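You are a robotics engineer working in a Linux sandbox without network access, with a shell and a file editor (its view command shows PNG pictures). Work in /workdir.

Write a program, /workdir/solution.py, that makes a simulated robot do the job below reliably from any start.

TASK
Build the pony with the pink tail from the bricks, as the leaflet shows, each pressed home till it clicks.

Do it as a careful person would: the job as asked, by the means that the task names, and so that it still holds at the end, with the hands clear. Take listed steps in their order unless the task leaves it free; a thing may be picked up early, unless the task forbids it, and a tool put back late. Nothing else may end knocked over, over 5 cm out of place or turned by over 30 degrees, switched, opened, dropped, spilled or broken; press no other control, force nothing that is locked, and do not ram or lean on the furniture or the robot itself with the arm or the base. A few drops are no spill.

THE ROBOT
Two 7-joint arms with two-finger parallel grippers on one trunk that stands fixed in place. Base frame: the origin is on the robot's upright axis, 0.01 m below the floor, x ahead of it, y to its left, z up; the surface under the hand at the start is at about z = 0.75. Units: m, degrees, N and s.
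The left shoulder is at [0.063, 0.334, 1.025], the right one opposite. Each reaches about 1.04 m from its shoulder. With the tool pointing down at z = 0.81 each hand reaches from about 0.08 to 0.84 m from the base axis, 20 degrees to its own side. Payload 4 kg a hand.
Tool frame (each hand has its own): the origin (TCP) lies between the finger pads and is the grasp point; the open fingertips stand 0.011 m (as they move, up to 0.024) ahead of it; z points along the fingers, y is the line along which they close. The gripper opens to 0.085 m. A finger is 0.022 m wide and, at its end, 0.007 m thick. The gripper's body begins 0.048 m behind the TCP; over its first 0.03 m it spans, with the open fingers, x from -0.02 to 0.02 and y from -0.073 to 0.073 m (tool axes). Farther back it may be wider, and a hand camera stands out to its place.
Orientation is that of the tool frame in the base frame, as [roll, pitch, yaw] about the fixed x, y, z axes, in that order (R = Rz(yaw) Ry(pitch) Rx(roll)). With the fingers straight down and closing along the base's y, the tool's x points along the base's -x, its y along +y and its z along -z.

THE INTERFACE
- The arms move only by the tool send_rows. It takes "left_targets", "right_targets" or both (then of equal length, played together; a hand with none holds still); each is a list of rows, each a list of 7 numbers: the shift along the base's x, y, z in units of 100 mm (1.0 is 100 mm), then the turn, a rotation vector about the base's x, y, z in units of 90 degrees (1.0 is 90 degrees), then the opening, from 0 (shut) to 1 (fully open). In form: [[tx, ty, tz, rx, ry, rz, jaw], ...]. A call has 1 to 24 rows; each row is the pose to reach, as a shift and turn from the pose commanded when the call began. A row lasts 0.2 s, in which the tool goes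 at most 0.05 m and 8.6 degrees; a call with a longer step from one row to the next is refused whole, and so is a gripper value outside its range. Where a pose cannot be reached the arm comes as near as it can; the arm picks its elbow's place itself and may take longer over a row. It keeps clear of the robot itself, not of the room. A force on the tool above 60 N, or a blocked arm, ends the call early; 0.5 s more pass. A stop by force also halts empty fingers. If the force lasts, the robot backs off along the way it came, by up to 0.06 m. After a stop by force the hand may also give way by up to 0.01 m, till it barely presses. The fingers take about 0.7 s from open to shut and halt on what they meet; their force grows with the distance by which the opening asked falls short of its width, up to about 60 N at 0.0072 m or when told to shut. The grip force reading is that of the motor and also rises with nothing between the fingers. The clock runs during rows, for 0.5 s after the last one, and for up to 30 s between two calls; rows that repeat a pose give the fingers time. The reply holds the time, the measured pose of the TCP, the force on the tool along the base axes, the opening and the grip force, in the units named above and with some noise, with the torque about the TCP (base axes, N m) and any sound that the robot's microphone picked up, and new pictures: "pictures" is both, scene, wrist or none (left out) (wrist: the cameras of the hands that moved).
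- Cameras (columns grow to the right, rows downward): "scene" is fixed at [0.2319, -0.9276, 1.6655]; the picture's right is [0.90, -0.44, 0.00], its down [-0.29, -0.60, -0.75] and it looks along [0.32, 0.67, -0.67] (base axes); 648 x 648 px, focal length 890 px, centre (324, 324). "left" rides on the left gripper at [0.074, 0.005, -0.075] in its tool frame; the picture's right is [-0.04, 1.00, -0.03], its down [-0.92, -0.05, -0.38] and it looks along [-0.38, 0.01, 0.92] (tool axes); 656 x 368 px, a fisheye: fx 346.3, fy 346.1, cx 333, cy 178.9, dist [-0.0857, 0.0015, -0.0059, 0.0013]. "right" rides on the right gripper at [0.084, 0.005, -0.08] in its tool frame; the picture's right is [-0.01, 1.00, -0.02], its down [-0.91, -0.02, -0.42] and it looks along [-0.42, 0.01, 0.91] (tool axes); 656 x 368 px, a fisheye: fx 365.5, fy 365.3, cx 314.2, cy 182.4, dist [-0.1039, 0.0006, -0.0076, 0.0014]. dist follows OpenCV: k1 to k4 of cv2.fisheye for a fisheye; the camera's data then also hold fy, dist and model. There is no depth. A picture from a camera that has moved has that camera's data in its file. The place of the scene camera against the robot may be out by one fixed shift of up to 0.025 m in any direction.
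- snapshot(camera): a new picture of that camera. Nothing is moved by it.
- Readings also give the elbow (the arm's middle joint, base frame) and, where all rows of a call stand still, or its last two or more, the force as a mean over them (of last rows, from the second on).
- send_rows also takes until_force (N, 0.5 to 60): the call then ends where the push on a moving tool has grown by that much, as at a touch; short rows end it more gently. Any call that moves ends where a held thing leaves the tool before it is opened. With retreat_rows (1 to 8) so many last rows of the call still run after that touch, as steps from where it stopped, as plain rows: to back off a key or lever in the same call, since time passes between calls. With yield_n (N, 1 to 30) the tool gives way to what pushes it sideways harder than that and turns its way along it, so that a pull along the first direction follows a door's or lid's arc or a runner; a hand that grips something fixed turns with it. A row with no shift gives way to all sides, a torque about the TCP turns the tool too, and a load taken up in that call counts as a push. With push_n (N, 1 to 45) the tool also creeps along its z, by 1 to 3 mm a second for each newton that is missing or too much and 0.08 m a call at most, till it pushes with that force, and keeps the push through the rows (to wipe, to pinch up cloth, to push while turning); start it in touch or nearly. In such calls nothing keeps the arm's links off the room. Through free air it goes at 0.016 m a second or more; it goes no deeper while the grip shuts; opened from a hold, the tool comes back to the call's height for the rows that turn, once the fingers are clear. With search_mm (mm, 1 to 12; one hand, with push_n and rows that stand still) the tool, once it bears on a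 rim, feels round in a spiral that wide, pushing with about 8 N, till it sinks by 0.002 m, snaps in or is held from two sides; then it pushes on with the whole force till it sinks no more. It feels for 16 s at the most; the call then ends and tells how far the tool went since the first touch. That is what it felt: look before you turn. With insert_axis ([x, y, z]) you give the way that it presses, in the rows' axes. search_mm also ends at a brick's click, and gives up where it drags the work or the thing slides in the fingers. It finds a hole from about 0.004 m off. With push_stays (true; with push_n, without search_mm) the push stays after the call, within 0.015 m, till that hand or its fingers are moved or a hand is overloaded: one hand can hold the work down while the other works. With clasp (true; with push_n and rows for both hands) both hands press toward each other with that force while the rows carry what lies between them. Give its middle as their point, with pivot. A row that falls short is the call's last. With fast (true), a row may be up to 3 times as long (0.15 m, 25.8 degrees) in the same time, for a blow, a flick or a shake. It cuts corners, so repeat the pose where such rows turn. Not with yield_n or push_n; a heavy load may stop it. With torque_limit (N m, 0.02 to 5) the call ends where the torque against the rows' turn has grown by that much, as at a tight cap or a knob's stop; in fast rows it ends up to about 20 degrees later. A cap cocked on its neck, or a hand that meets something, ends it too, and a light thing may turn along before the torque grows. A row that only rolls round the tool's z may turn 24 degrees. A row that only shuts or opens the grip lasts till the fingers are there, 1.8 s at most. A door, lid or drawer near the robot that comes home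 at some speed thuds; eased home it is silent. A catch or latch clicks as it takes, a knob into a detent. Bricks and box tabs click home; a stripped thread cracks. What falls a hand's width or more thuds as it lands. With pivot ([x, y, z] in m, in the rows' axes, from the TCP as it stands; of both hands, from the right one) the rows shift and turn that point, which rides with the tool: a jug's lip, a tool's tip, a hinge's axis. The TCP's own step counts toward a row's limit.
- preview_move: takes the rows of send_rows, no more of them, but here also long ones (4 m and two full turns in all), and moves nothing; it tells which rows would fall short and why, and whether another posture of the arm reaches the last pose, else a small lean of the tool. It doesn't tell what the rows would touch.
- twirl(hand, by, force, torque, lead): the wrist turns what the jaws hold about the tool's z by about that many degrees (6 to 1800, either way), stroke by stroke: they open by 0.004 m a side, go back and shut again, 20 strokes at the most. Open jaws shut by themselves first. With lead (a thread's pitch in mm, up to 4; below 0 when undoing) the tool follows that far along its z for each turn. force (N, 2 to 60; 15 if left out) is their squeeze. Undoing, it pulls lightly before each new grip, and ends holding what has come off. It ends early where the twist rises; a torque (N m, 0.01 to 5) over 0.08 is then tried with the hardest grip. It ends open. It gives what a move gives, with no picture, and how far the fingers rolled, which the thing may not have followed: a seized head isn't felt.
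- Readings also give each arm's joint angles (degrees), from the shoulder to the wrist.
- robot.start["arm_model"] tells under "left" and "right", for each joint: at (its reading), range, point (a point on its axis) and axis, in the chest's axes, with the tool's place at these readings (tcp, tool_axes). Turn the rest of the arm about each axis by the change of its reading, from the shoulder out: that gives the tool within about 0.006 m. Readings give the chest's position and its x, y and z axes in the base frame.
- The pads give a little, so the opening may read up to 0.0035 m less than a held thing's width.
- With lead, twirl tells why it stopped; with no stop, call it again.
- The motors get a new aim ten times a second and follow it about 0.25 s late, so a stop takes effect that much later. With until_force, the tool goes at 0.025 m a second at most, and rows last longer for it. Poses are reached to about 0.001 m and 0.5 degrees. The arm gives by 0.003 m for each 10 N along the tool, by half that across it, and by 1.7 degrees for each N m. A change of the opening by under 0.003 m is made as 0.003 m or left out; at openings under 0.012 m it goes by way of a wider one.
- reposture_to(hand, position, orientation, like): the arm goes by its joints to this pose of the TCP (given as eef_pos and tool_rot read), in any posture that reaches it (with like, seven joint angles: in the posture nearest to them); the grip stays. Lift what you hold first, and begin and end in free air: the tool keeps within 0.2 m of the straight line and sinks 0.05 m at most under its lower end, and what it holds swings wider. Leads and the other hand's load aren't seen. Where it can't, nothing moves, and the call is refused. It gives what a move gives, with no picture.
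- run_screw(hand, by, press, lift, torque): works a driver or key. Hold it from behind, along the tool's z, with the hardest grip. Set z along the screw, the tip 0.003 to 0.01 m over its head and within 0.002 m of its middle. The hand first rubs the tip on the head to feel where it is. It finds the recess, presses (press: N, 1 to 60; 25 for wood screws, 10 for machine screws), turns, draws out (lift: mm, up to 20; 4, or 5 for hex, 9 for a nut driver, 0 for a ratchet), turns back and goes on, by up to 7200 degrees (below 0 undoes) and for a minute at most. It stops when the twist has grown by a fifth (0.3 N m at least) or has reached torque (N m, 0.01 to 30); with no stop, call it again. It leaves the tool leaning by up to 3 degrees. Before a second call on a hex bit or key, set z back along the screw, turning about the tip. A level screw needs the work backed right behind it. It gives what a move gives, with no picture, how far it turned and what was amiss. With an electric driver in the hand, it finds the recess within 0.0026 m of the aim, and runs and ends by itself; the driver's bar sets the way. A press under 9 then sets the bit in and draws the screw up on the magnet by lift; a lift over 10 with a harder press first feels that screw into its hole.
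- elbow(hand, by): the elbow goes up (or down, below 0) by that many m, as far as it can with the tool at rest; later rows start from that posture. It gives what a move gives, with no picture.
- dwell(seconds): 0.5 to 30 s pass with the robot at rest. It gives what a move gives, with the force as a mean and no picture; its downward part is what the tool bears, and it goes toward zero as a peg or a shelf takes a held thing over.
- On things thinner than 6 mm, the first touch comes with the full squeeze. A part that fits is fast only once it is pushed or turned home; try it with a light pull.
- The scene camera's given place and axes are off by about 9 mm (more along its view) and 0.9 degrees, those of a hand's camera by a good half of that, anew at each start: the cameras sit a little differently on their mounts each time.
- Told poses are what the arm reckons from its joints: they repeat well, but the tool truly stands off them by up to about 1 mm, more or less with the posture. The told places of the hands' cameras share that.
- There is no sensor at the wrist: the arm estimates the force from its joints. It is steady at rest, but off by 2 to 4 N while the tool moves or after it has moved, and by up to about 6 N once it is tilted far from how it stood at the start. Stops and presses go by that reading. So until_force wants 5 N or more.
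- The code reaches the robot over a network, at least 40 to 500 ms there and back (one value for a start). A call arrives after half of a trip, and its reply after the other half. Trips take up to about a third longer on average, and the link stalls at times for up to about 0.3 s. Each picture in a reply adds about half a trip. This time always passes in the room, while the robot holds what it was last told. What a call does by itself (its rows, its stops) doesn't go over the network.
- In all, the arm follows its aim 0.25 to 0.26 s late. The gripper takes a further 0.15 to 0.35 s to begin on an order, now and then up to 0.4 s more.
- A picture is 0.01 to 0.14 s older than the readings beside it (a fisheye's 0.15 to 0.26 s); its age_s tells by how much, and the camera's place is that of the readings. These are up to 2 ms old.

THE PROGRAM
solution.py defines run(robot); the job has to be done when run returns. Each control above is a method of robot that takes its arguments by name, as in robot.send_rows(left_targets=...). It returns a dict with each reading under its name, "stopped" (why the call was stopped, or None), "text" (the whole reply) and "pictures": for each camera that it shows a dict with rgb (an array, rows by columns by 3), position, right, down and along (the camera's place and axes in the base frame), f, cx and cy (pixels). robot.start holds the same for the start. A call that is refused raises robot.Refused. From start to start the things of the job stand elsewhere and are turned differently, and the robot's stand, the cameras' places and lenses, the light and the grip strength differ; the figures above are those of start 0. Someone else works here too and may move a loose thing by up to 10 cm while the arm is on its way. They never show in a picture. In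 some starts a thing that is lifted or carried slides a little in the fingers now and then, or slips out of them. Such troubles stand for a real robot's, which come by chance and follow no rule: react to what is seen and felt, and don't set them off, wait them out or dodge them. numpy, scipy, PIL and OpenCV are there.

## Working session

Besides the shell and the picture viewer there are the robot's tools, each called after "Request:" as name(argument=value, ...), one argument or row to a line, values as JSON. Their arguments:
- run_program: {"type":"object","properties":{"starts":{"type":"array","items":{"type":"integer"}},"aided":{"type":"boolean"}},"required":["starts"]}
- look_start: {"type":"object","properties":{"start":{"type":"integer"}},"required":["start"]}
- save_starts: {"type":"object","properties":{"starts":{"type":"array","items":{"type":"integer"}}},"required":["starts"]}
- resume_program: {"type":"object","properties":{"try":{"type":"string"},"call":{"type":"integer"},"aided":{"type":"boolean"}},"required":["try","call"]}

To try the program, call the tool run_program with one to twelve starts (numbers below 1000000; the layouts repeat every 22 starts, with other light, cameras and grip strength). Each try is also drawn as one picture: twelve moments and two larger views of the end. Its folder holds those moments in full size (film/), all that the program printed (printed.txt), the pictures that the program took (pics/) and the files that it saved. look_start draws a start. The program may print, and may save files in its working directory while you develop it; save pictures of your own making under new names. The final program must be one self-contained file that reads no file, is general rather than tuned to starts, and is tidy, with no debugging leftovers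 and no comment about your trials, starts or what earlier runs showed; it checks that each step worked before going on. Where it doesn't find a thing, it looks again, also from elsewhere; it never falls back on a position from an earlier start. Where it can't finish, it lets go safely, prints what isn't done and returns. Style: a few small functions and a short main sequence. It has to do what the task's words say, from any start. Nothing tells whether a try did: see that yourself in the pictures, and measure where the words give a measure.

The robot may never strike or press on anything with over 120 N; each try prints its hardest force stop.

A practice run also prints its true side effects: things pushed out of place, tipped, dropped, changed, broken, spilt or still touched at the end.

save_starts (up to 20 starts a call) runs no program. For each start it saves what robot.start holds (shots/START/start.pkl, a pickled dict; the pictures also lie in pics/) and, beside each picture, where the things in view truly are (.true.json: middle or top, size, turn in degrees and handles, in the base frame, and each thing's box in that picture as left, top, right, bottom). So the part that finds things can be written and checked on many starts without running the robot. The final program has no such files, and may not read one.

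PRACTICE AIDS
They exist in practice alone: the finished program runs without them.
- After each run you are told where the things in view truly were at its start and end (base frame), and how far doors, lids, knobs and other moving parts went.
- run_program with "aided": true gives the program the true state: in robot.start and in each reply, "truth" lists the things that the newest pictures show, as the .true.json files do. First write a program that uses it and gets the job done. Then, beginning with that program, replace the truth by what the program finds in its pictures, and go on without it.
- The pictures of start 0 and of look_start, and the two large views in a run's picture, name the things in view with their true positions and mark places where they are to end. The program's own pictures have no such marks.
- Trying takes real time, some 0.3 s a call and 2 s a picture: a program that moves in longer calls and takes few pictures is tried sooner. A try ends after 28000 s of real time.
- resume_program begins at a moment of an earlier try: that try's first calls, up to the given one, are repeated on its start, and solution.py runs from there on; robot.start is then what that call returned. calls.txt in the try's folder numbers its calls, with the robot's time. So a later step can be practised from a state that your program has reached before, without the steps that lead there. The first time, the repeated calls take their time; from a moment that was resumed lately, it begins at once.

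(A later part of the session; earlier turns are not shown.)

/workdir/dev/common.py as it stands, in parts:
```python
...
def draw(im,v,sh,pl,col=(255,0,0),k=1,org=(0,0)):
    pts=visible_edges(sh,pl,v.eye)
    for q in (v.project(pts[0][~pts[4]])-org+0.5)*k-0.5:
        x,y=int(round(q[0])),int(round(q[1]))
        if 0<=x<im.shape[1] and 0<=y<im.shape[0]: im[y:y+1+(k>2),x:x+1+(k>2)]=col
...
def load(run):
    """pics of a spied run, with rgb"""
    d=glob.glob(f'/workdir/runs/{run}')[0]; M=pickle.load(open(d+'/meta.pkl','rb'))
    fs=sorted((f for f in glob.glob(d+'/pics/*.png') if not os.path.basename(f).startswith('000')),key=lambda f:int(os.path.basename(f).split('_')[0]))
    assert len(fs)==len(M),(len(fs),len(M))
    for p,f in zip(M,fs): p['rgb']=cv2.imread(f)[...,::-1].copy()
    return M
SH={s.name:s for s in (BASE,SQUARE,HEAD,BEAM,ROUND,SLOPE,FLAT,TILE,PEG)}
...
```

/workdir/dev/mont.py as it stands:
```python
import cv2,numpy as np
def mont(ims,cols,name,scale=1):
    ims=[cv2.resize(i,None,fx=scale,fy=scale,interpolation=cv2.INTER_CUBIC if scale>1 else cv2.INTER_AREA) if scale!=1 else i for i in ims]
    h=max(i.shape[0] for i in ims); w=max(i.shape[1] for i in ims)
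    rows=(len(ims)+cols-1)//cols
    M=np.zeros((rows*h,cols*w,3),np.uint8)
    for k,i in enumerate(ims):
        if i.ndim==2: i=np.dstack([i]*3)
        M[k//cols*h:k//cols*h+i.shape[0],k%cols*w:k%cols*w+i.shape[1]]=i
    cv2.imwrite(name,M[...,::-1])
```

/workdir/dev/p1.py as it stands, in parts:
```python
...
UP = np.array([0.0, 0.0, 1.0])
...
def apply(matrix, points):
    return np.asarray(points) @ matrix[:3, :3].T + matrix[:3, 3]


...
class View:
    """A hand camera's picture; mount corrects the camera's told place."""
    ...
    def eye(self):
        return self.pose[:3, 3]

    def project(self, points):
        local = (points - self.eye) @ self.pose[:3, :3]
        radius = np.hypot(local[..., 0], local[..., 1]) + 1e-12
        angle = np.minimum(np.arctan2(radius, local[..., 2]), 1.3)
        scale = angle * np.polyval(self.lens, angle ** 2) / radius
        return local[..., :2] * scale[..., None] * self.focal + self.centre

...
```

```bash
cd /workdir && cat dev/p3.py
```

```text
# ---------------------------------------------------------------- what is where

class Bench:
    """The arms, and what they have seen of the table."""

    def __init__(self, robot):
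        self.arms = [Arm(robot, "left"), Arm(robot, "right")]
        self.base = pose([0.68, 0, 0.745], -90)  # a first guess, till it is seen
        self.built = []  # poses in the base plate's frame
        self.loose = []
        self.vacated = []
        self.scenery = np.empty((0, 3))

    @property
    def table(self):
        return self.base[2, 3]

    def model(self):
        return [Piece("green", BASE, self.base)] + [piece.at(self.base @ piece.place) for piece in self.built]

    def obstacles(self, without=None):
        return np.vstack([self.scenery] + [piece.points for piece in self.model() + self.loose if piece is not without])

    def missing(self):
        kinds = list(KIT)
        for piece in self.built + self.loose + [arm.held for arm in self.arms if arm.held]:
            kinds.remove(piece.kind)
        return kinds


def travel(bench, arm, goal):
    """Sends the other arm home, then takes this hand to the goal by a short way that leaves room."""
    for other in bench.arms:
        if other is not arm and distance(other.pose, other.home) > 0.02 and goal is not arm.home:
            travel(bench, other, other.home)
            other.go_home()
    obstacles = bench.obstacles()

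    def cost(way):
        path = arm.path(way, 0.02)
        gaps = np.array([room(hand, max(arm.opening, arm.width), obstacles) for hand in path])
        if arm.held:
            gaps = np.minimum(gaps, [arm.held.at(hand @ arm.held.place).gap(obstacles).min() for hand in path])
        return len(path) + np.sum((np.maximum(0.03 - gaps, 0) / 0.008) ** 4)

    def raised(hand, level, farthest):
        return arm.within_reach(shifted(hand, [min(0, farthest - hand[0, 3]), 0, max(0, level - hand[2, 3])]))

    arm.move(*min(([raised(arm.aim, bench.table + height, farthest), raised(goal, bench.table + height, farthest), goal]
                   for height in (0.11, 0.17, 0.23, 0.28) for farthest in (1.0, 0.7)), key=cost))


def view_from(bench, arm, goal):
    travel(bench, arm, arm.within_reach(goal))
    return arm.look()


def see_base(bench, arm, view, guess, play=ON_TABLE):
    """Updates the base plate's pose if the view shows it near the guess."""
    view.hide(arm.bodies() + [apply(guess, piece.points) for piece in bench.built])
    place = fit_base(view, guess, play)
    view.hide([])
    if place is not None:
        bench.base = pose([*place[:2, 3], bench.table if play is ON_TABLE else place[2, 3]], yaw_of(place))
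    return place


def spot_base(bench, arm, view, play):
    """Like see_base, wherever the view has the base plate."""
    for guess in base_guesses(view, bench.table):
        yaw = yaw_of(bench.base) + wrap(yaw_of(guess) - yaw_of(bench.base), 180)
        middle = view.on_level(view.project(guess[:3, 3]), bench.table) if play is ON_TABLE else guess[:3, 3]
        place = see_base(bench, arm, view, pose(middle, yaw), play)
        if place is not None:
            return place
    return None


def find_base(bench, arm, play=ON_TABLE):
    for ahead, aside in [(-0.06, 0), (0, 0.1), (0, -0.1), (-0.14, 0.08), (-0.14, -0.08), (0.03, 0)]:
        view = view_from(bench, arm, tool(bench.base[:3, 3] + [ahead, aside, 0.24], 0, 24))
        if spot_base(bench, arm, view, play) is not None:
            return
    raise Trouble("the base plate wasn't found")


def calibrate(bench, arm):
    """Finds how the hand's camera truly sits, by looking at the base plate from several sides."""
    sightings = []
    find_base(bench, arm, ANYHOW)
    for heading, tilt, away in 3 * [(-90, 40, 0.19), (-45, 55, 0.21), (-35, 15, 0.17), (0, 30, 0.24), (20, 50, 0.2)]:
        view = view_from(bench, arm, arm.aimed_at(bench.base[:3, 3], heading * arm.side, tilt, away))
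        place = spot_base(bench, arm, view, ANYHOW)
        if place is None:
            find_base(bench, arm, ANYHOW)
            continue
        sightings.append((view.told, place))
        if len(sightings) >= 5:
            mount, base, misfit = solve_mount(sightings[-5:])
            if misfit < 0.002:
                arm.mount, bench.base = mount, base
                return base[2, 3]
    raise Trouble(f"the {arm.name} camera's pictures of the base plate don't agree")


def survey(bench, around=None):
    """Looks for the missing pieces all over the table, or just round a point; returns the views."""
    spots = [(x, y) for y in (0.3, 0.1, -0.1, -0.3) for x in (0.52, 0.64, 0.76)[::1 if y in (0.3, -0.1) else -1]]
    if around is not None:
        spots = [(np.clip(around[0] - 0.04, 0.52, 0.76) + x, around[1] + y)
                 for x, y in [(-0.05, 0.06), (0.02, 0.06), (0.02, -0.06), (-0.05, -0.06)]]
    views = []
    for x, y in spots:
        arm = bench.arms[int((y if around is None else around[1]) < 0)]
        views.append(view_from(bench, arm, tool([x, y, bench.table + 0.21], 0, 24 if x < 0.75 else 32)))
    kept = [piece for piece in bench.loose if around is not None and norm(piece.middle - around) > 0.08]
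    bench.loose = kept
    bench.loose = kept + find_pieces(views, bench.missing(), bench.table, kept + bench.model())
    return views


def read_leaflet(bench):
    """Notes where the leaflet stands, and returns the colours that it gives for PEG_PLACES."""
    arm, found = bench.arms[1], []
    for ahead, aside in [(-0.02, -0.12), (-0.08, -0.22), (-0.02, 0), (-0.12, -0.05), (0.02, -0.25)]:
        view = view_from(bench, arm, tool(bench.base[:3, 3] + [ahead, aside, 0.21], 0, 55))
        found += panels(view, bench.table)
        if found:
            break
    else:
        raise Trouble("the leaflet's picture from above wasn't found")
    bench.scenery = leaflet_points(found[0][1])
    for heading in (-8, 8):
        found += panels(view_from(bench, arm, arm.aimed_at(found[0][1].mean(axis=0), heading, 58, 0.24)), bench.table)
    bench.scenery = leaflet_points(max(found, key=lambda panel: panel[0])[1])
    return peg_colours(found)


def get_ready(bench):
    """Finds the base plate, the leaflet and the pieces; returns the steps as pieces on the base plate."""
    for arm in bench.arms:
        arm.go_home()
    bench.base[2, 3] = np.mean([calibrate(bench, arm) for arm in bench.arms])
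    parts = PONY + [(colour, PEG, *place) for colour, place in zip(read_leaflet(bench), PEG_PLACES)]
    survey(bench)
    edge = min(piece.middle[1] for piece in bench.loose + bench.model()) - 0.085
    other_things = lattice([0.5, edge - 0.1, bench.table + 0.04], [1.0, edge, bench.table + 0.12], 0.03)
    bench.scenery = np.vstack([bench.scenery, other_things])
    return [Piece(colour, shape, pose([(col - 4.5) * PITCH, (row - 2.5) * PITCH, (level + 1) * PLATE]))
            for colour, shape, col, row, level in parts]


# ---------------------------------------------------------------- handling a piece

def free_spots(bench, without=None):
    """Roomy places on the table among those where the pieces lay."""
    points = bench.obstacles(without)[:, :2]
    spots = bench.vacated + ([without.middle] if without else [])
    spots = spots + [(a + b) / 2 for a, b in combinations(spots + [piece.middle for piece in bench.loose], 2)]
    chosen = []
    for spot in sorted(spots, key=lambda spot: abs(spot[0] - 0.6) + 0.3 * abs(spot[1])):
        if norm(points - spot[:2], axis=1).min() > 0.055 and all(norm((spot - other)[:2]) > 0.1 for other in chosen):
            chosen.append(np.array([*spot[:2], bench.table]))
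    return chosen[:4]


def seat_holds(bench, step):
    seat = step.at(bench.base @ step.place)
    return holds(bench.arms, seat, grips(step.shape, True), bench.obstacles(), 0.008, bool(neighbours(bench, step)))


def plan(bench, step, seats):
    """Which piece to take, its hold, the hold to carry it to, and whether that is the step's seat already."""
    choices = grips(step.shape)
    starts = {piece: holds(bench.arms, piece, choices, bench.obstacles(piece))
              for piece in bench.loose if piece.kind == step.kind}
    options = [(*cheapest_move(starts[piece], seats), piece, True) for piece in starts]
    if min(option[0] for option in options) > 12:
        for piece in starts:
            for spot, yaw in product(free_spots(bench, piece), range(0, piece.shape.period or 1, 30)):
                stops = holds(bench.arms, piece.at(pose(spot, yaw)), choices, bench.obstacles(piece))
                cost, first, last = cheapest_move(starts[piece], stops)
                options.append((cost + cheapest_move(stops, seats)[0] + 3, first, last, piece, False))
    cost, first, last, piece, final = min(options, key=lambda option: option[0])
    if cost == np.inf:
        raise Trouble(f"no grip brings the {step} to its seat")
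    return piece, first, last, final


def withdraw(hold):
    arm = hold.arm
    arm.move(shifted(arm.aim, 0.01 * UP), shifted(arm.aim, (hold.hover - hold.hand)[:3, 3]), step=0.01)


def pick_up(bench, piece, hold):
    arm = hold.arm
    arm.opening = hold.width + 0.014
    travel(bench, arm, hold.hover)
    view = arm.look()
    guesses = [pose(piece.middle, turn) @ shifted(piece.place, -piece.middle) for turn in (0, -7, 7)]
    piece.place = fit(view, piece.shape, guesses, 0.008)
    bench.loose.remove(piece)
    if likeness(view, piece) < 0.5:
        raise Trouble(f"the {piece} is no longer where it was")
    hand = piece.place @ hold.grip
    arm.move(shifted(hand, 0.6 * (hold.hover - hold.hand)[:3, 3]))
    arm.move(hand, step=0.005, until_force=12)
    arm.set_opening(0)
    if abs(arm.width - hold.width) > 0.003:
        arm.set_opening(hold.width + 0.014)
        raise Trouble(f"the fingers missed the {piece}")
    arm.held = piece.at(inv(hold.grip))
    bench.vacated.append(piece.middle)
    withdraw(hold)


def see_held(arm, view):
    """Updates the held piece's pose in the fingers."""
    shape, fits = arm.held.shape, []
    for pitch in (0, -10, 10, -20, 20):
        guess = arm.pose @ pose(arm.held.middle, pitch=pitch) @ shifted(arm.held.place, -arm.held.middle)
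        play = (0.01, 0.003, 0.001, 0.003, 0.01, 0.1 if shape is ROUND else 0.01)
        piece = arm.held.at(refine(view, shape, search(view, shape, [guess], 0.008)[0], play, arm.heading(arm.pose)))
        fits.append((likeness(view, piece) - 0.05 * (pitch != 0), piece))
    score, piece = max(fits, key=lambda fit: fit[0])
    if score < 0.3:
        raise Trouble(f"the {piece} sits badly in the fingers")
    arm.held = piece.at(inv(arm.pose) @ piece.place)


def let_go(hold, spare):
    hold.arm.held = None
    hold.arm.set_opening(hold.arm.width + spare)
    withdraw(hold)


def put_down(bench, hold):
    arm = hold.arm
    travel(bench, arm, hold.hover)
    see_held(arm, arm.look())
    arm.move(hold.place @ inv(arm.held.place), step=0.005, until_force=10)
    bench.loose.append(arm.held.at(hold.place))
    let_go(hold, 0.014)


def put_finger_on(bench, piece):
    """Sets the shut fingertips on top of a piece of the model."""
    obstacles = bench.obstacles()
    options = holds(bench.arms, piece, touches(piece.shape), obstacles[piece.gap(obstacles) > 0.005], 0)
    if not options:
        raise Trouble(f"no finger gets at the {piece}")
    hold = min(options.values(), key=lambda option: option.cost)
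    hold.arm.opening = 0
    travel(bench, hold.arm, hold.hover)
    before = bench.base
    if see_base(bench, hold.arm, hold.arm.look(), before) is None:
        raise Trouble("the base plate is no longer where it was")
    hold.arm.move(bench.base @ inv(before) @ hold.hand, step=0.005, until_force=10)
    return hold


def draw_base_near(bench):
    """Draws the base plate toward the robot by its near studs, so that the head's far side turns to the right arm."""
    along = np.clip(round((yaw_of(bench.base) + 115) / 6), -4, 4) * PITCH
    hold = put_finger_on(bench, Piece("green", FLAT, bench.base @ pose([along, -2 * PITCH, 0])))
    pull = -0.03 * bench.base[:3, 1]
    hold.arm.send(hold.arm.path([shifted(hold.arm.aim, part * pull - 0.006 * UP) for part in (0, 1)], 0.003))
    withdraw(hold)
    bench.base = shifted(bench.base, pull / 2)
    find_base(bench, hold.arm)


def neighbours(bench, step):
    """The built pieces that the step's piece has to slide down along, from tail to head."""
    beside = [piece for piece in bench.built if piece.gap(step.middle) < step.shape.half[0] + 0.002
              and piece.place[2, 3] + piece.shape.height > step.place[2, 3] + 0.001]
    return sorted(beside, key=lambda piece: piece.middle[0])


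def seated_hand(bench, arm, step):
    """Looks at the held piece and the base plate; returns the hand's pose with the piece home."""
    view = arm.look()
    see_held(arm, view)
    if see_base(bench, arm, view, bench.base) is None:
        raise Trouble("the base plate is no longer where it was")
    seat, now = bench.base @ step.place, arm.pose @ arm.held.place
    turn = yaw_of(now) - yaw_of(seat)
    return seat @ pose(yaw=turn - wrap(turn, step.shape.period or 1e-6)) @ inv(arm.held.place)


def set_on_studs(bench, step, hold, nudge):
    """Lowers the piece clear of its neighbours, then onto its studs; returns the hand's pose with it home."""
    arm, beside = hold.arm, neighbours(bench, step)
    aside = 0.002 * bench.base[:3, :3] @ unit((step.middle - beside[-1].middle) * [1, 1, 0]) if beside else 0
    low = 0.017 if len(beside) > 1 else 0.0075
    hand = seated_hand(bench, arm, step)
    arm.move(shifted(hand, aside + (hold.hover - hold.hand)[:3, 3]), shifted(hand, aside + (low + 0.001) * UP),
             step=0.005, until_force=10)
    hand = shifted(seated_hand(bench, arm, step), nudge - 0.15 * aside)
    for _ in range(4):
        arm.send(arm.path([shifted(hand, (low - 0.001) * UP), hand], 0.002))
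        if arm.clicks > 0 or norm((arm.pose - hand)[:2, 3]) < 0.0009:
            break
    return hand


def press_home(bench, step, hold):
    arm = hold.arm
    travel(bench, arm, hold.hover)
    for nudge in [0 * UP, *circle(4) * 0.001]:
        arm.clicks = 0
        hand = set_on_studs(bench, step, hold, nudge)
        if arm.clicks > 0 or arm.press(32) < hand[2, 3] + 0.002 or arm.clicks > 0:
            break
        withdraw(hold)
    else:
        raise Trouble(f"the {step} doesn't go onto its studs")
    bench.built.append(step)
    let_go(hold, 0.009)
    return arm.clicks > 0


def press_with_finger(bench, step):
    hold = put_finger_on(bench, step.at(bench.base @ step.place))
    hold.arm.clicks = 0
    hold.arm.press(42)
    withdraw(hold)
    return hold.arm.clicks > 0


def add(bench, step):
    for _ in range(10):
        try:
            seats = seat_holds(bench, step)
            if all(hold.cost > 9 for hold in seats.values()):
                draw_base_near(bench)
                continue
            piece, first, last, final = plan(bench, step, seats)
            pick_up(bench, piece, first)
            if final:
                return press_home(bench, step, last) or press_with_finger(bench, step)
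            put_down(bench, last)
        except Trouble as trouble:
            print(f"Trying again: {trouble}.")
            raise


def run(robot):
    bench = Bench(robot)
    try:
        for step in get_ready(bench):
            add(bench, step)
    except Trouble as trouble:
        print(f"The pony isn't finished: {trouble}.")
        return
    for arm in bench.arms:
        travel(bench, arm, arm.home)
```

```bash
cd /workdir && sed -n 222,250p dev/p1.py; cat dev/common.py dev/presses.py dev/calls.py; python dev/presses.py '011*'
```

```text
    model = edge_model(shape)
    sight = unit(apply(inv(place), eye) - model[:, :3])
    first, second = (np.sum(sight * model[:, i:i + 3], axis=1) > 0 for i in (6, 9))
    dot, stud = model[:, 12] == DOT, model[:, 2] > shape.height + 1e-6
    seen = np.where(model[:, 12] == RIM, first ^ second, first | second)
    seen &= ~stud | (sight[:, 2] > np.where(dot, 0.35, -0.2))
    model = model[seen]
    return apply(place, model[:, :3]), model[:, 3:6] @ place[:3, :3].T, model[:, 13], dot[seen], (stud & ~dot)[seen]


# ---------------------------------------------------------------- seeing

class View:
    """A hand camera's picture; mount corrects the camera's told place."""

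    def __init__(self, picture, mount):
        self.rgb = picture["rgb"]
        self.log = cv2.GaussianBlur(np.log(self.rgb.astype(np.float32) + 12), (0, 0), 0.6)
        self.focal = np.array([picture["f"], picture["fy"]])
        self.centre = np.array([picture["cx"], picture["cy"]])
        self.lens = [*picture["dist"][::-1], 1]
        self.told = np.eye(4)
        self.told[:3] = np.column_stack([picture[key] for key in ("right", "down", "along", "position")])
        self.pose = self.told @ mount
        self.hide([])

    def hide(self, bodies):
        """From now on, leaves out the lens's dark corners and what these sets of points cover."""
        self.clear = np.zeros(self.rgb.shape[:2], np.uint8)
import sys,pickle,time; sys.path.insert(0,'/workdir/dev')
from sol import *
from mont import mont
CAL=pickle.load(open('/workdir/data/cal.pkl','rb'))
STARTS=(0,2,5,7,8,10,12,13,15,18,19,33)
def kind(t):
    n=t['name']; c=n.split()[0]
    sh=BASE if 'base' in n else ROUND if 'round' in n else BEAM if 'six' in n else HEAD if 'three' in n else SLOPE if 'slope' in n else FLAT if 'plate' in n else TILE if 'tile' in n else SQUARE
    return c,sh
def tpose(t): return pose([*t['centre'][:2],t['foot_top_z'][0]],t['yaw']+180*('slope' in t['name']))
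def draw(im,v,sh,pl,col=(255,0,0),k=1,org=(0,0)):
    pts=visible_edges(sh,pl,v.eye)
    for q in (v.project(pts[0][~pts[4]])-org+0.5)*k-0.5:
        x,y=int(round(q[0])),int(round(q[1]))
        if 0<=x<im.shape[1] and 0<=y<im.shape[0]: im[y:y+1+(k>2),x:x+1+(k>2)]=col
def crop(v,sh,pl,r=60,k=3,extra=(),plain=False):
    c=v.project(apply(pl,sh.half[2]*UP)).astype(int); im=cv2.copyMakeBorder(v.rgb,300,300,300,300,0)
    c=np.clip(c,-100,[756,468])
    im=cv2.resize(im[c[1]-r+300:c[1]+r+300,c[0]-r+300:c[0]+r+300],None,fx=k,fy=k,interpolation=cv2.INTER_CUBIC)
    if not plain: draw(im,v,sh,pl,(255,0,0),k,c-r)
    for s,p,col in extra: draw(im,v,s,p,col,k,c-r)
    return im
import glob,json,os
def load(run):
    """pics of a spied run, with rgb"""
    d=glob.glob(f'/workdir/runs/{run}')[0]; M=pickle.load(open(d+'/meta.pkl','rb'))
    fs=sorted((f for f in glob.glob(d+'/pics/*.png') if not os.path.basename(f).startswith('000')),key=lambda f:int(os.path.basename(f).split('_')[0]))
    assert len(fs)==len(M),(len(fs),len(M))
    for p,f in zip(M,fs): p['rgb']=cv2.imread(f)[...,::-1].copy()
    return M
SH={s.name:s for s in (BASE,SQUARE,HEAD,BEAM,ROUND,SLOPE,FLAT,TILE,PEG)}
def mounts(M):
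    out={}
    for p in M:
        if p.get('mount') is not None: out[p['hand']]=p['mount']
    return out
import sys,re,glob
for f in sorted(glob.glob(f'/workdir/runs/{sys.argv[1]}/log.txt')):
    print(f); o=''; seat=None; pr=False
    for l in open(f):
        if l.startswith('PLAN'):
            if o: print(o)
            m=re.search(r'PLAN (.*?) \|.*-> (\w)\w+ az(\S+) tilt(\S+) reach(\S+)',l); o=' '.join(m.groups()).replace(' brick','')+(' REGRASP' if 'REGRASP' in l else ':'); seat=None
        elif l.startswith(('TROUBLE','CRASH')): o+=' '+l.strip()
        elif l.startswith('FINGER'): o+=' '+l[:22]; seat=None
        elif l.startswith('  seat'): seat=[float(x) for x in l.split()[1:]]
        elif l.startswith('  press'): pr=l.strip()=='press'; o+=' [' if pr else ']'
        elif l.startswith('   #'):
            p=eval(re.search(r' p(\[.*?\])',l)[1]); F=eval(re.search(r' F(\[.*?\])',l)[1]); h=re.search(r'HEARD ([a-z, ]*)',l)
            if seat and p[2]<seat[2]+5.3:
                o+=f" {p[2]-seat[2]:.1f}/{F[2]:.0f}" if pr else f" {l.split()[0]}({p[0]-seat[0]:.1f},{p[1]-seat[1]:.1f},{p[2]-seat[2]:.1f})"
            elif pr: o+=f" {p[2]:.1f}/{F[2]:.0f}"
            if h: o+='*'+h[1].strip().replace('click','')
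            if 'STOP' in l: o+='!'+re.search(r'STOP .*?: (.{14})',l)[1]
    print(o)
from common import *
d=glob.glob(f'runs/{sys.argv[1]}')[0]; _,C=pickle.load(open(d+'/calls.pkl','rb'))
for a,b in zip(sys.argv[2::2],sys.argv[3::2]):
    H0=None
    for n,name,kw,r in C:
        if int(a)<=n<=int(b):
            h='left' if 'left_targets' in kw else 'right'; H=pose(r[h+'_eef_pos'],*r[h+'_tool_rot'][::-1])
            if H0 is None: H0=H; A=pose(yaw=r[h+'_tool_rot'][2])[:3,:3]; print(h,r[h+'_tool_rot'])
            print(n,np.round((apply(H,0.025*UP)-apply(H0,0.025*UP))@A*1000,1),'rot',np.round(turn_between(H0,H)@A,1),'F',np.round(r[h+'_contact_force']@A,0),'M',np.round(r[h+'_moment']@A,2),r.get('heard',''))
/workdir/runs/011_start0/log.txt
0 pink round l -18 34 0.580: #75(1.1,-0.6,3.4) #76(1.1,-0.9,3.4) #77(0.7,-0.8,3.3) #78(0.8,-0.4,3.3) [ 3.1/7 2.6/10 2.3/13 -0.3/17* -0.3/-1] #84(0.4,-0.6,-0.2)
1 purple 2x2 r 72 26 0.579: #98(0.2,0.5,2.7) [ 2.4/7 2.2/12 -0.9/13* -0.8/0] #103(-1.1,-0.1,-0.8)
2 purple 2x2 l -17 34 0.624: #117(0.3,-0.4,3.3) [ 2.9/8 2.8/12 2.5/13 -0.3/14* -0.2/-1] #123(0.3,-0.4,-0.3)
3 pink round r 73 26 0.596: #137(0.4,0.1,3.0) [ 2.7/9 2.4/13 -0.4/15* -0.4/1] #142(-0.3,-0.6,-0.4)
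4 white 2x2 r 73 18 0.603: #154(0.6,0.7,3.0) [ 2.4/9 2.1/12 -0.6/16* -0.6/2] #159(0.4,0.2,-0.5)
5 white 2x2 r 72 18 0.573: #171(1.2,0.2,3.0) #172(0.7,0.1,3.0) [ 2.6/8 2.2/13 -0.4/14* -0.4/0] #177(0.2,-0.1,-0.4)
6 pink slope r 72 18 0.621: #191(0.8,0.2,2.6) [ 2.4/8 2.2/12 -1.0/16* -1.0/2] #196(0.3,-0.2,-1.1)
7 white 2x6 r 72 26 0.570: #208(1.1,0.3,3.3) #209(0.8,0.6,3.2) [ 3.1/10 3.0/15 2.9/20 2.8/25 2.6/29 -0.3/26* -0.4/1] #217(1.0,0.3,-0.6)
8 teal plate r 72 26 0.573: #229(0.8,0.5,2.9) #230(0.6,0.6,2.9) [ 2.7/9 2.4/13 -0.5/16* -0.5/2] #235(1.4,0.3,-1.3)
9 white slope r 72 18 0.610: #247(0.9,0.0,3.1) #248(1.0,0.2,3.1) #249(1.3,0.4,3.1) #250(0.9,0.3,3.1) [ 2.9/8 2.7/14 2.4/17 -0.3/18* -0.3/2] #256(0.7,0.0,-1.2)
10 white 2x2 r 73 18 0.583: #268(0.8,0.7,2.6) [ 2.3/10 2.2/14 -0.5/16* -0.5/2] #273(1.2,0.5,-1.8)
11 white 2x2 l -17 26 0.668: #287(0.3,0.0,2.7) [ 2.5/7 2.4/9 2.2/13 -0.6/13* -0.6/-1] #293(0.2,-0.6,-0.6)
12 yellow tile r 73 18 0.599: #307(0.5,-0.2,2.8) [ 2.5/9 2.3/12 -0.6/13* -0.5/-1] #312(-0.1,-0.1,-0.4)
13 white 2x3 r -17 18 0.555: #324(0.8,0.3,2.7) [ 2.5/8 2.3/12 -0.5/14* -0.6/0] #329(0.9,1.0,-0.6)
14 pink slope l 0 18 0.543 REGRASP
14 pink slope r 73 18 0.598: #356(0.5,0.2,3.8) [ 3.8/11 3.8/16 3.7/22 3.7/26 3.7/31 3.7/37 3.9/-0] #368(1.9,0.1,3.1) #369(2.0,0.4,3.1) #370(1.6,0.0,3.1) [ 2.7/8 2.6/13 -0.5/17* -0.5/-0] #375(1.5,0.4,-0.5)
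15 yellow 1x1 round r -2 18 0.563: #387(0.8,0.5,3.7) #388(0.5,0.4,3.7) [ 3.6/10 3.6/15 3.6/20 3.6/24 3.5/28 3.3/33 3.4/0] #400(1.8,-0.1,3.3) [ 3.3/12 3.3/15 3.3/21 3.2/26 3.2/29 2.3/30 -3.9/29* -3.8/1] #409(1.2,0.2,-4.1)
16 red 1x1 round r -17 18 0.564: #421(0.8,-0.2,3.5) [ 3.6/11 3.6/16 3.5/20 3.5/25 3.4/30 -4.0/26* -4.0/3] #429(0.1,0.7,-4.4)
17 red 1x1 round r 103 42 0.686: TROUBLE the red 1x1 round brick sits badly in the fingers
/workdir/runs/011_start10/log.txt
0 pink round l -54 34 0.505: #75(0.7,0.1,3.0) [ 2.7/9 2.6/14 -0.6/13* -0.7/-0] #80(0.4,0.1,-0.7)
1 purple 2x2 l -55 26 0.562: #92(0.7,0.3,2.8) #93(0.8,0.2,2.8) #94(1.0,0.1,2.8) #95(0.8,-0.1,2.8) [ 2.5/7 2.2/12 -0.7/12* -0.7/-1] #100(0.5,0.1,-0.8)
2 purple 2x2 r 35 26 0.593: #114(0.9,0.3,3.2) #115(1.1,0.4,3.1) #116(0.5,0.5,3.2) [ 3.0/8 2.9/12 2.7/16 -0.5/16* -0.6/1] #122(0.3,0.3,-0.6)
3 pink round l -54 26 0.539: #136(0.5,-0.1,2.5) [ 2.2/10 2.0/14 -0.8/13* -0.8/0] #141(0.3,0.2,-0.9)
4 white 2x2 l -54 18 0.600: #153(0.2,0.3,2.7) [ 2.4/8 2.3/12 -0.6/12* -0.7/1] #158(-0.2,0.0,-0.7)
5 white 2x2 l -54 18 0.653: #170(0.6,0.0,3.2) [ 2.9/7 2.3/12 -0.1/11* -0.2/-0] #175(0.5,0.5,-0.3)
6 pink slope r 0 18 0.551 REGRASP
6 pink slope l -54 18 0.577: #202(0.8,-0.4,3.3) #203(0.8,-0.6,3.3) #204(0.7,-0.4,3.3) [ 3.0/8 2.6/13 -0.3/15* -0.3/-0] #209(0.3,0.3,-0.3)
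7 white 2x6 l -55 18 0.629: #221(0.9,-0.3,3.4) #222(0.5,-0.6,3.4) #223(0.7,-0.7,3.3) #224(0.5,-0.8,3.3) [ 3.1/7 3.0/13 2.9/16 2.4/19 0.4/20 0.1/24 -15.8/13 -15.8/0] #233(-3.7,1.9,-16.4) FINGER white 2x6 brick [ 842.0/4 841.7/8 841.7/12 841.7/16 841.6/21 841.6/25 840.8/28* 840.8/-0]
8 teal plate l -54 18 0.631: #257(0.3,-1.0,3.1) #258(0.8,-0.6,3.2) #259(0.6,-0.9,3.2) #260(0.8,-0.9,3.2) [ 3.0/8 2.7/12 2.0/16 0.7/18 -3.1/19 -6.1/19 -6.2/0] #268(-0.1,0.1,-6.3) FINGER teal plate righ [ 846.9/4 846.7/8 846.5/12 846.4/15 845.7/20* 846.1/4]
9 white slope l -120 18 0.567 REGRASP
9 white slope l -54 18 0.604: #306(1.1,-0.4,3.2) #307(1.5,-0.8,4.0) #308(1.0,-0.6,3.4) [ 3.1/8 3.0/12 2.7/17 -0.6/16 -2.0/19* -2.1/-1] #315(0.9,-0.5,-2.2)
10 white 2x2 l -54 26 0.621: #327(0.2,0.6,3.1) [ 2.9/6 2.7/10 2.7/14 1.8/17 -0.8/19 -1.7/21 -2.4/25* -2.4/1] #336(0.7,0.5,-2.4)
11 white 2x2 r 36 18 0.647: #350(0.1,0.2,3.0) [ 2.7/8 2.6/13 2.7/15 -0.3/16* -0.6/1] #356(1.2,0.0,-0.6)
12 yellow tile l -54 18 0.635: #370(0.7,-1.1,3.4) #371(0.7,-0.8,3.5) [ 3.3/7 3.0/11 2.4/15 -1.2/16* -1.3/2] #377(0.5,-0.5,-1.3)
13 white 2x3 r 35 18 0.655: #391(0.2,0.1,3.2) [ 3.0/8 2.8/12 2.5/15 -0.8/16* -0.8/2] #397(0.2,0.0,-0.8)
14 pink slope r -60 18 0.628 REGRASP
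14 pink slope l -55 26 0.635: #422(0.4,-0.1,3.4) [ 3.2/6 3.0/10 2.7/14 -0.7/14* -0.7/-1] #428(0.4,-0.3,-0.7)
15 red 1x1 round r 50 26 0.640: #442(0.0,0.6,4.2) [ 3.9/8 2.3/10 1.5/13 0.1/16 -0.9/20 -2.2/21 -8.0/20 -7.5/3] #451(0.2,1.0,-8.5)*thud FINGER red 1x1 round b [ 934.1/2 934.5/2]
16 yellow 1x1 round r 35 26 0.609: #469(0.4,0.4,4.3) [ 4.0/10 2.4/13 1.2/16 0.3/18 -0.1/21 -7.6/19 -7.7/3] #477(0.0,0.4,-7.7) FINGER yellow 1x1 roun [ 937.2/3 937.1/8 937.0/13 936.9/17 937.0/21 936.9/25 936.9/27 936.8/32 936.8/35 936.9/2!the arm was bl] FINGER green plate rig FINGER green plate rig FINGER green plate rig
17 blue 1x1 round r 105 34 0.673: TROUBLE the blue 1x1 round brick sits badly in the fingers
/workdir/runs/011_start2/log.txt
0 pink round r 1 34 0.515: #77(0.3,0.0,2.6) [ 2.2/11 -0.3/12* -0.3/2] #81(0.1,0.2,-0.2)
1 purple 2x2 l -89 34 0.637: #95(0.3,0.2,3.1) [ 2.6/9 -0.3/8* -0.3/-0] #99(0.1,0.3,-0.3)
2 purple 2x2 r 1 10 0.585: #113(0.4,0.3,2.7) [ 2.2/8 -0.7/9* -0.7/1] #117(0.1,-0.1,-0.7)
3 pink round r 91 18 0.638: #129(-0.1,-0.4,2.5) [ 0.5/6 -0.9/10* -0.9/1] #133(-0.3,-0.2,-0.9)
4 white 2x2 r 91 18 0.630: #145(0.1,0.1,2.9) [ 2.2/9 -0.3/10* -0.2/2] #149(0.0,0.3,-0.2)
5 white 2x2 r 1 18 0.546: #161(-0.4,0.1,3.0) [ 1.6/8 0.0/8* 0.0/0] #165(-0.3,-0.1,0.0)
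6 pink slope l -89 10 0.682: #180(-0.1,0.1,2.7) [ 2.2/8 -0.4/9* -0.4/2] #184(0.0,0.0,-0.5)
7 white 2x6 r 91 18 0.624: #198(0.5,0.4,3.2) [ 2.9/9 2.7/14 2.3/17 -0.3/19* -0.5/0] #204(0.3,0.4,-0.5)
8 teal plate l -89 34 0.653: #218(0.0,0.1,2.7) [ 2.4/8 0.3/10 -0.3/14* -0.4/1] #223(-0.2,0.2,-0.4)
9 white slope r 91 18 0.634: #238(0.3,-0.4,3.2) [ 2.8/10 -0.1/9* -0.1/1] #242(0.1,-0.4,-0.1)
10 white 2x2 r 91 18 0.621: #254(0.1,0.7,2.8) [ 2.4/11 -0.3/11* -0.3/2] #258(0.1,0.6,-0.3)
11 white 2x2 r 1 26 0.515: #270(-0.1,-0.4,2.6) [ 0.1/6 -0.7/9* -0.7/0] #274(-0.5,-0.3,-0.9)
12 yellow tile l -89 34 0.654: [ 4.2/8 4.0/14 0.8/14 0.8/18 0.5/22 -0.7/25* -1.2/1] #296(0.5,-1.1,-0.2)
13 white 2x3 r 1 18 0.559: #310(0.0,0.0,2.4) [ 2.1/8 -0.4/9* -0.4/1] #314(0.0,0.2,-0.5)
14 pink slope l 0 26 0.430 REGRASP
14 pink slope r 91 18 0.635: #341(0.4,0.0,3.4) [ 2.7/11 0.1/12* 0.1/2] #345(0.6,0.2,0.1)
15 blue 1x1 round r 16 18 0.573: #357(0.5,0.2,1.5)* #358(0.1,-0.5,0.3)
16 red 1x1 round r 1 18 0.563: #370(0.6,0.0,1.9) [ -0.1/7* -0.1/1] #373(0.1,0.0,-0.2)
17 yellow 1x1 round r 91 34 0.646: #385(-0.1,0.1,2.1)* #386(-0.1,0.2,-0.2)
18 yellow 1x1 round r 1 18 0.523: #398(0.1,0.2,2.1) [ -0.5/6* -0.5/2] #401(0.0,-0.2,-0.5)
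19 red 1x1 round l -44 34 0.483: #415(0.3,-0.2,1.5) [ -1.0/5* -1.0/1] #418(0.1,-0.2,-1.0)
```

```bash
cd /workdir && ls runs/011_start2 runs/011_start2/film | head -40; for s in 0 10; do echo == $s; grep -v '^   #' runs/011_start$s/log.txt | tail -14; done
```

```text
runs/011_start2:
calls.pkl
calls.txt
film
film.png
log.txt
meta.pkl
pics
printed.txt
solution.py

runs/011_start2/film:
00_0s.png
01_38s.png
02_74s.png
03_103s.png
04_148s.png
05_229s.png
06_320s.png
07_443s.png
08_612s.png
09_720s.png
10_847s.png
11_966s.png
== 0
  press
  pressed
PLAN 16 red 1x1 round brick | right az0 tilt18 reach0.436 cost0.3 at[595.0, -300.0, 750.0] -> right az-17 tilt18 reach0.564 cost1.4 at[655.0, -178.0, 891.0] final
  held [-5.0, 0.2, 33.1] change [0.7, 0.2, 0.4] [0. 0. 0.] like 0.69
  base [680.3, -125.6, 750.2] -107.17 change [1.0, 1.1, 0.1] sup 0.67 seen 0.44
  seat 651.0 -175.0 924.0
  held [-5.6, 0.5, 33.1] change [-0.6, 0.3, 0.0] [0. 0. 0.] like 0.64
  base [679.8, -126.0, 750.2] -107.24 change [-0.5, -0.4, 0.1] sup 0.69 seen 0.42
  seat 651.0 -175.2 924.1
  press
  pressed
PLAN 17 red 1x1 round brick | right az14 tilt42 reach0.656 cost1.7 at[785.0, 128.0, 750.0] -> right az103 tilt42 reach0.686 cost7.3 at[697.0, -207.0, 756.0] final
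TROUBLE the red 1x1 round brick sits badly in the fingers
END 613 s 86 pics
== 10
FINGER green plate right az34 tilt58 reach0.435 cost4.7 at[696.0, -40.0, 748.0]
  base [669.5, 13.6, 748.1] -62.11 change [0.2, -0.2, 0.1] sup 0.60 seen 0.55
  base [669.3, 13.6, 748.1] -62.17 change [-0.2, 0.0, 0.0] sup 0.75 seen 0.45
FINGER green plate right az28 tilt58 reach0.400 cost4.7 at[671.0, -58.0, 748.0]
  base [649.9, -0.9, 748.1] -69.12 change [0.3, -0.5, 0.1] sup 0.56 seen 0.56
  base [649.7, -1.0, 748.2] -69.16 change [-0.2, -0.1, 0.1] sup 0.77 seen 0.45
FINGER green plate right az21 tilt58 reach0.369 cost4.7 at[643.0, -72.0, 748.0]
  base [628.0, -13.3, 748.1] -75.48 change [0.2, -0.3, 0.1] sup 0.57 seen 0.57
PLAN 17 blue 1x1 round brick | right az16 tilt34 reach0.691 cost2.4 at[858.0, 18.0, 748.0] -> right az105 tilt34 reach0.673 cost8.8 at[685.0, -73.0, 754.0] final
  held [-12.1, 0.3, 31.2] change [-0.3, 0.3, -0.3] [ 0.  -0.1  0. ] like 0.39
  base [627.9, -13.6, 748.0] -75.57 change [-0.1, -0.3, -0.0] sup 0.80 seen 0.33
  seat 686.2 -80.6 787.1
TROUBLE the blue 1x1 round brick sits badly in the fingers
END 759 s 97 pics
```

View /workdir/runs/011_start2/film.png

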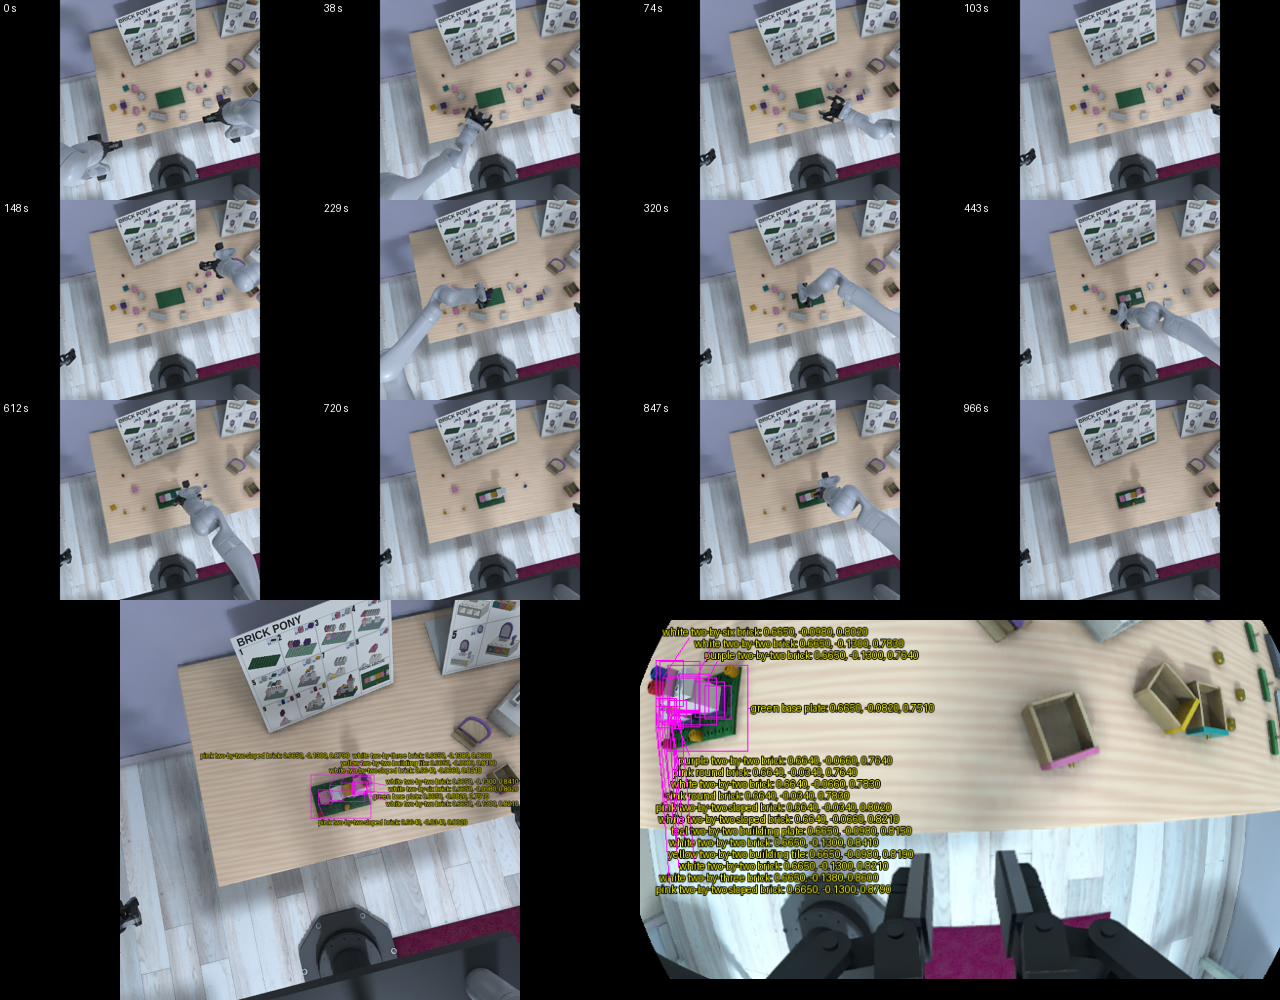

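```bash
cd /workdir && cat dev/mont.py; cat > dev/pp.py <<'E'
# pp.py RUN n0 n1 : montage of pictures taken in calls n0..n1, with fits
from common import *
M=load(sys.argv[1]); a,b=int(sys.argv[2]),int(sys.argv[3]); k=int(sys.argv[4]) if len(sys.argv)>4 else 1
ims=[]
for p in M:
    if a<=p['n']<=b:
        v=View(p,p.get('mount',np.eye(4)))
        if k==1: im=p['rgb'].copy(); org=np.array([0,0])
        else:
            c=v.project(apply(p['tcp'],0.03*UP)).astype(int); w,h=328//k*2//2,184//k*2//2+20
            org=np.clip(c-[w,h],0,[656-2*w,368-2*h]); im=cv2.resize(p['rgb'][org[1]:org[1]+2*h,org[0]:org[0]+2*w],None,fx=k,fy=k,interpolation=cv2.INTER_CUBIC)
        if len(sys.argv)<=5:
            for name,pl,vp in p.get('fits',[]): draw(im,v,SH[name],pl,(255,0,255) if name!='base plate' else (255,255,0),k,org)
        cv2.putText(im,f"#{p['n']} {p['hand'][0]}",(5,20),0,0.6,(255,0,0),2); ims.append(im)
print(len(ims)); mont(ims,3 if len(ims)>4 else 2,'/workdir/m.png')
E
grep -n "pictures" runs/011_start10/log.txt | tail -22 | cut -c1-40; grep -n "pictures" runs/011_start0/log.txt | tail -10 | cut -c1-40
```

```text
import cv2,numpy as np
def mont(ims,cols,name,scale=1):
    ims=[cv2.resize(i,None,fx=scale,fy=scale,interpolation=cv2.INTER_CUBIC if scale>1 else cv2.INTER_AREA) if scale!=1 else i for i in ims]
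    h=max(i.shape[0] for i in ims); w=max(i.shape[1] for i in ims)
    rows=(len(ims)+cols-1)//cols
    M=np.zeros((rows*h,cols*w,3),np.uint8)
    for k,i in enumerate(ims):
        if i.ndim==2: i=np.dstack([i]*3)
        M[k//cols*h:k//cols*h+i.shape[0],k%cols*w:k%cols*w+i.shape[1]]=i
    cv2.imwrite(name,M[...,::-1])
555:   #400 t769.1 send r {'pictures': '
561:   #406 t780.6 send r {'pictures': '
570:   #413 t799.0 send l {'pictures': '
576:   #419 t810.7 send l {'pictures': '
581:   #421 t815.5 send l {'pictures': '
599:   #433 t837.9 send r {'pictures': '
605:   #439 t849.1 send r {'pictures': '
610:   #441 t854.2 send r {'pictures': '
628:   #454 t871.8 send r {'pictures': '
639:   #460 t884.1 send r {'pictures': '
645:   #466 t894.6 send r {'pictures': '
650:   #468 t898.4 send r {'pictures': '
667:   #480 t913.6 send r {'pictures': '
685:   #494 t933.9 send r {'pictures': '
692:   #499 t947.4 send r {'pictures': '
695:   #501 t951.8 send r {'pictures': '
702:   #506 t965.4 send r {'pictures': '
705:   #508 t969.9 send r {'pictures': '
712:   #513 t983.6 send r {'pictures': '
716:   #515 t988.4 send r {'pictures': '
722:   #521 t1000.7 send r {'pictures': 
727:   #523 t1005.5 send r {'pictures': 
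540:   #378 t737.5 send r {'pictures': '
546:   #384 t747.7 send r {'pictures': '
551:   #386 t752.4 send r {'pictures': '
567:   #397 t767.6 send r {'pictures': '
572:   #399 t772.4 send r {'pictures': '
591:   #412 t790.5 send r {'pictures': '
597:   #418 t801.0 send r {'pictures': '
602:   #420 t804.6 send r {'pictures': '
620:   #432 t822.3 send r {'pictures': '
626:   #438 t835.3 send r {'pictures': '
```

```bash
cd /workdir && python dev/pp.py 011_start10 433 480 2
```

```text
8
```

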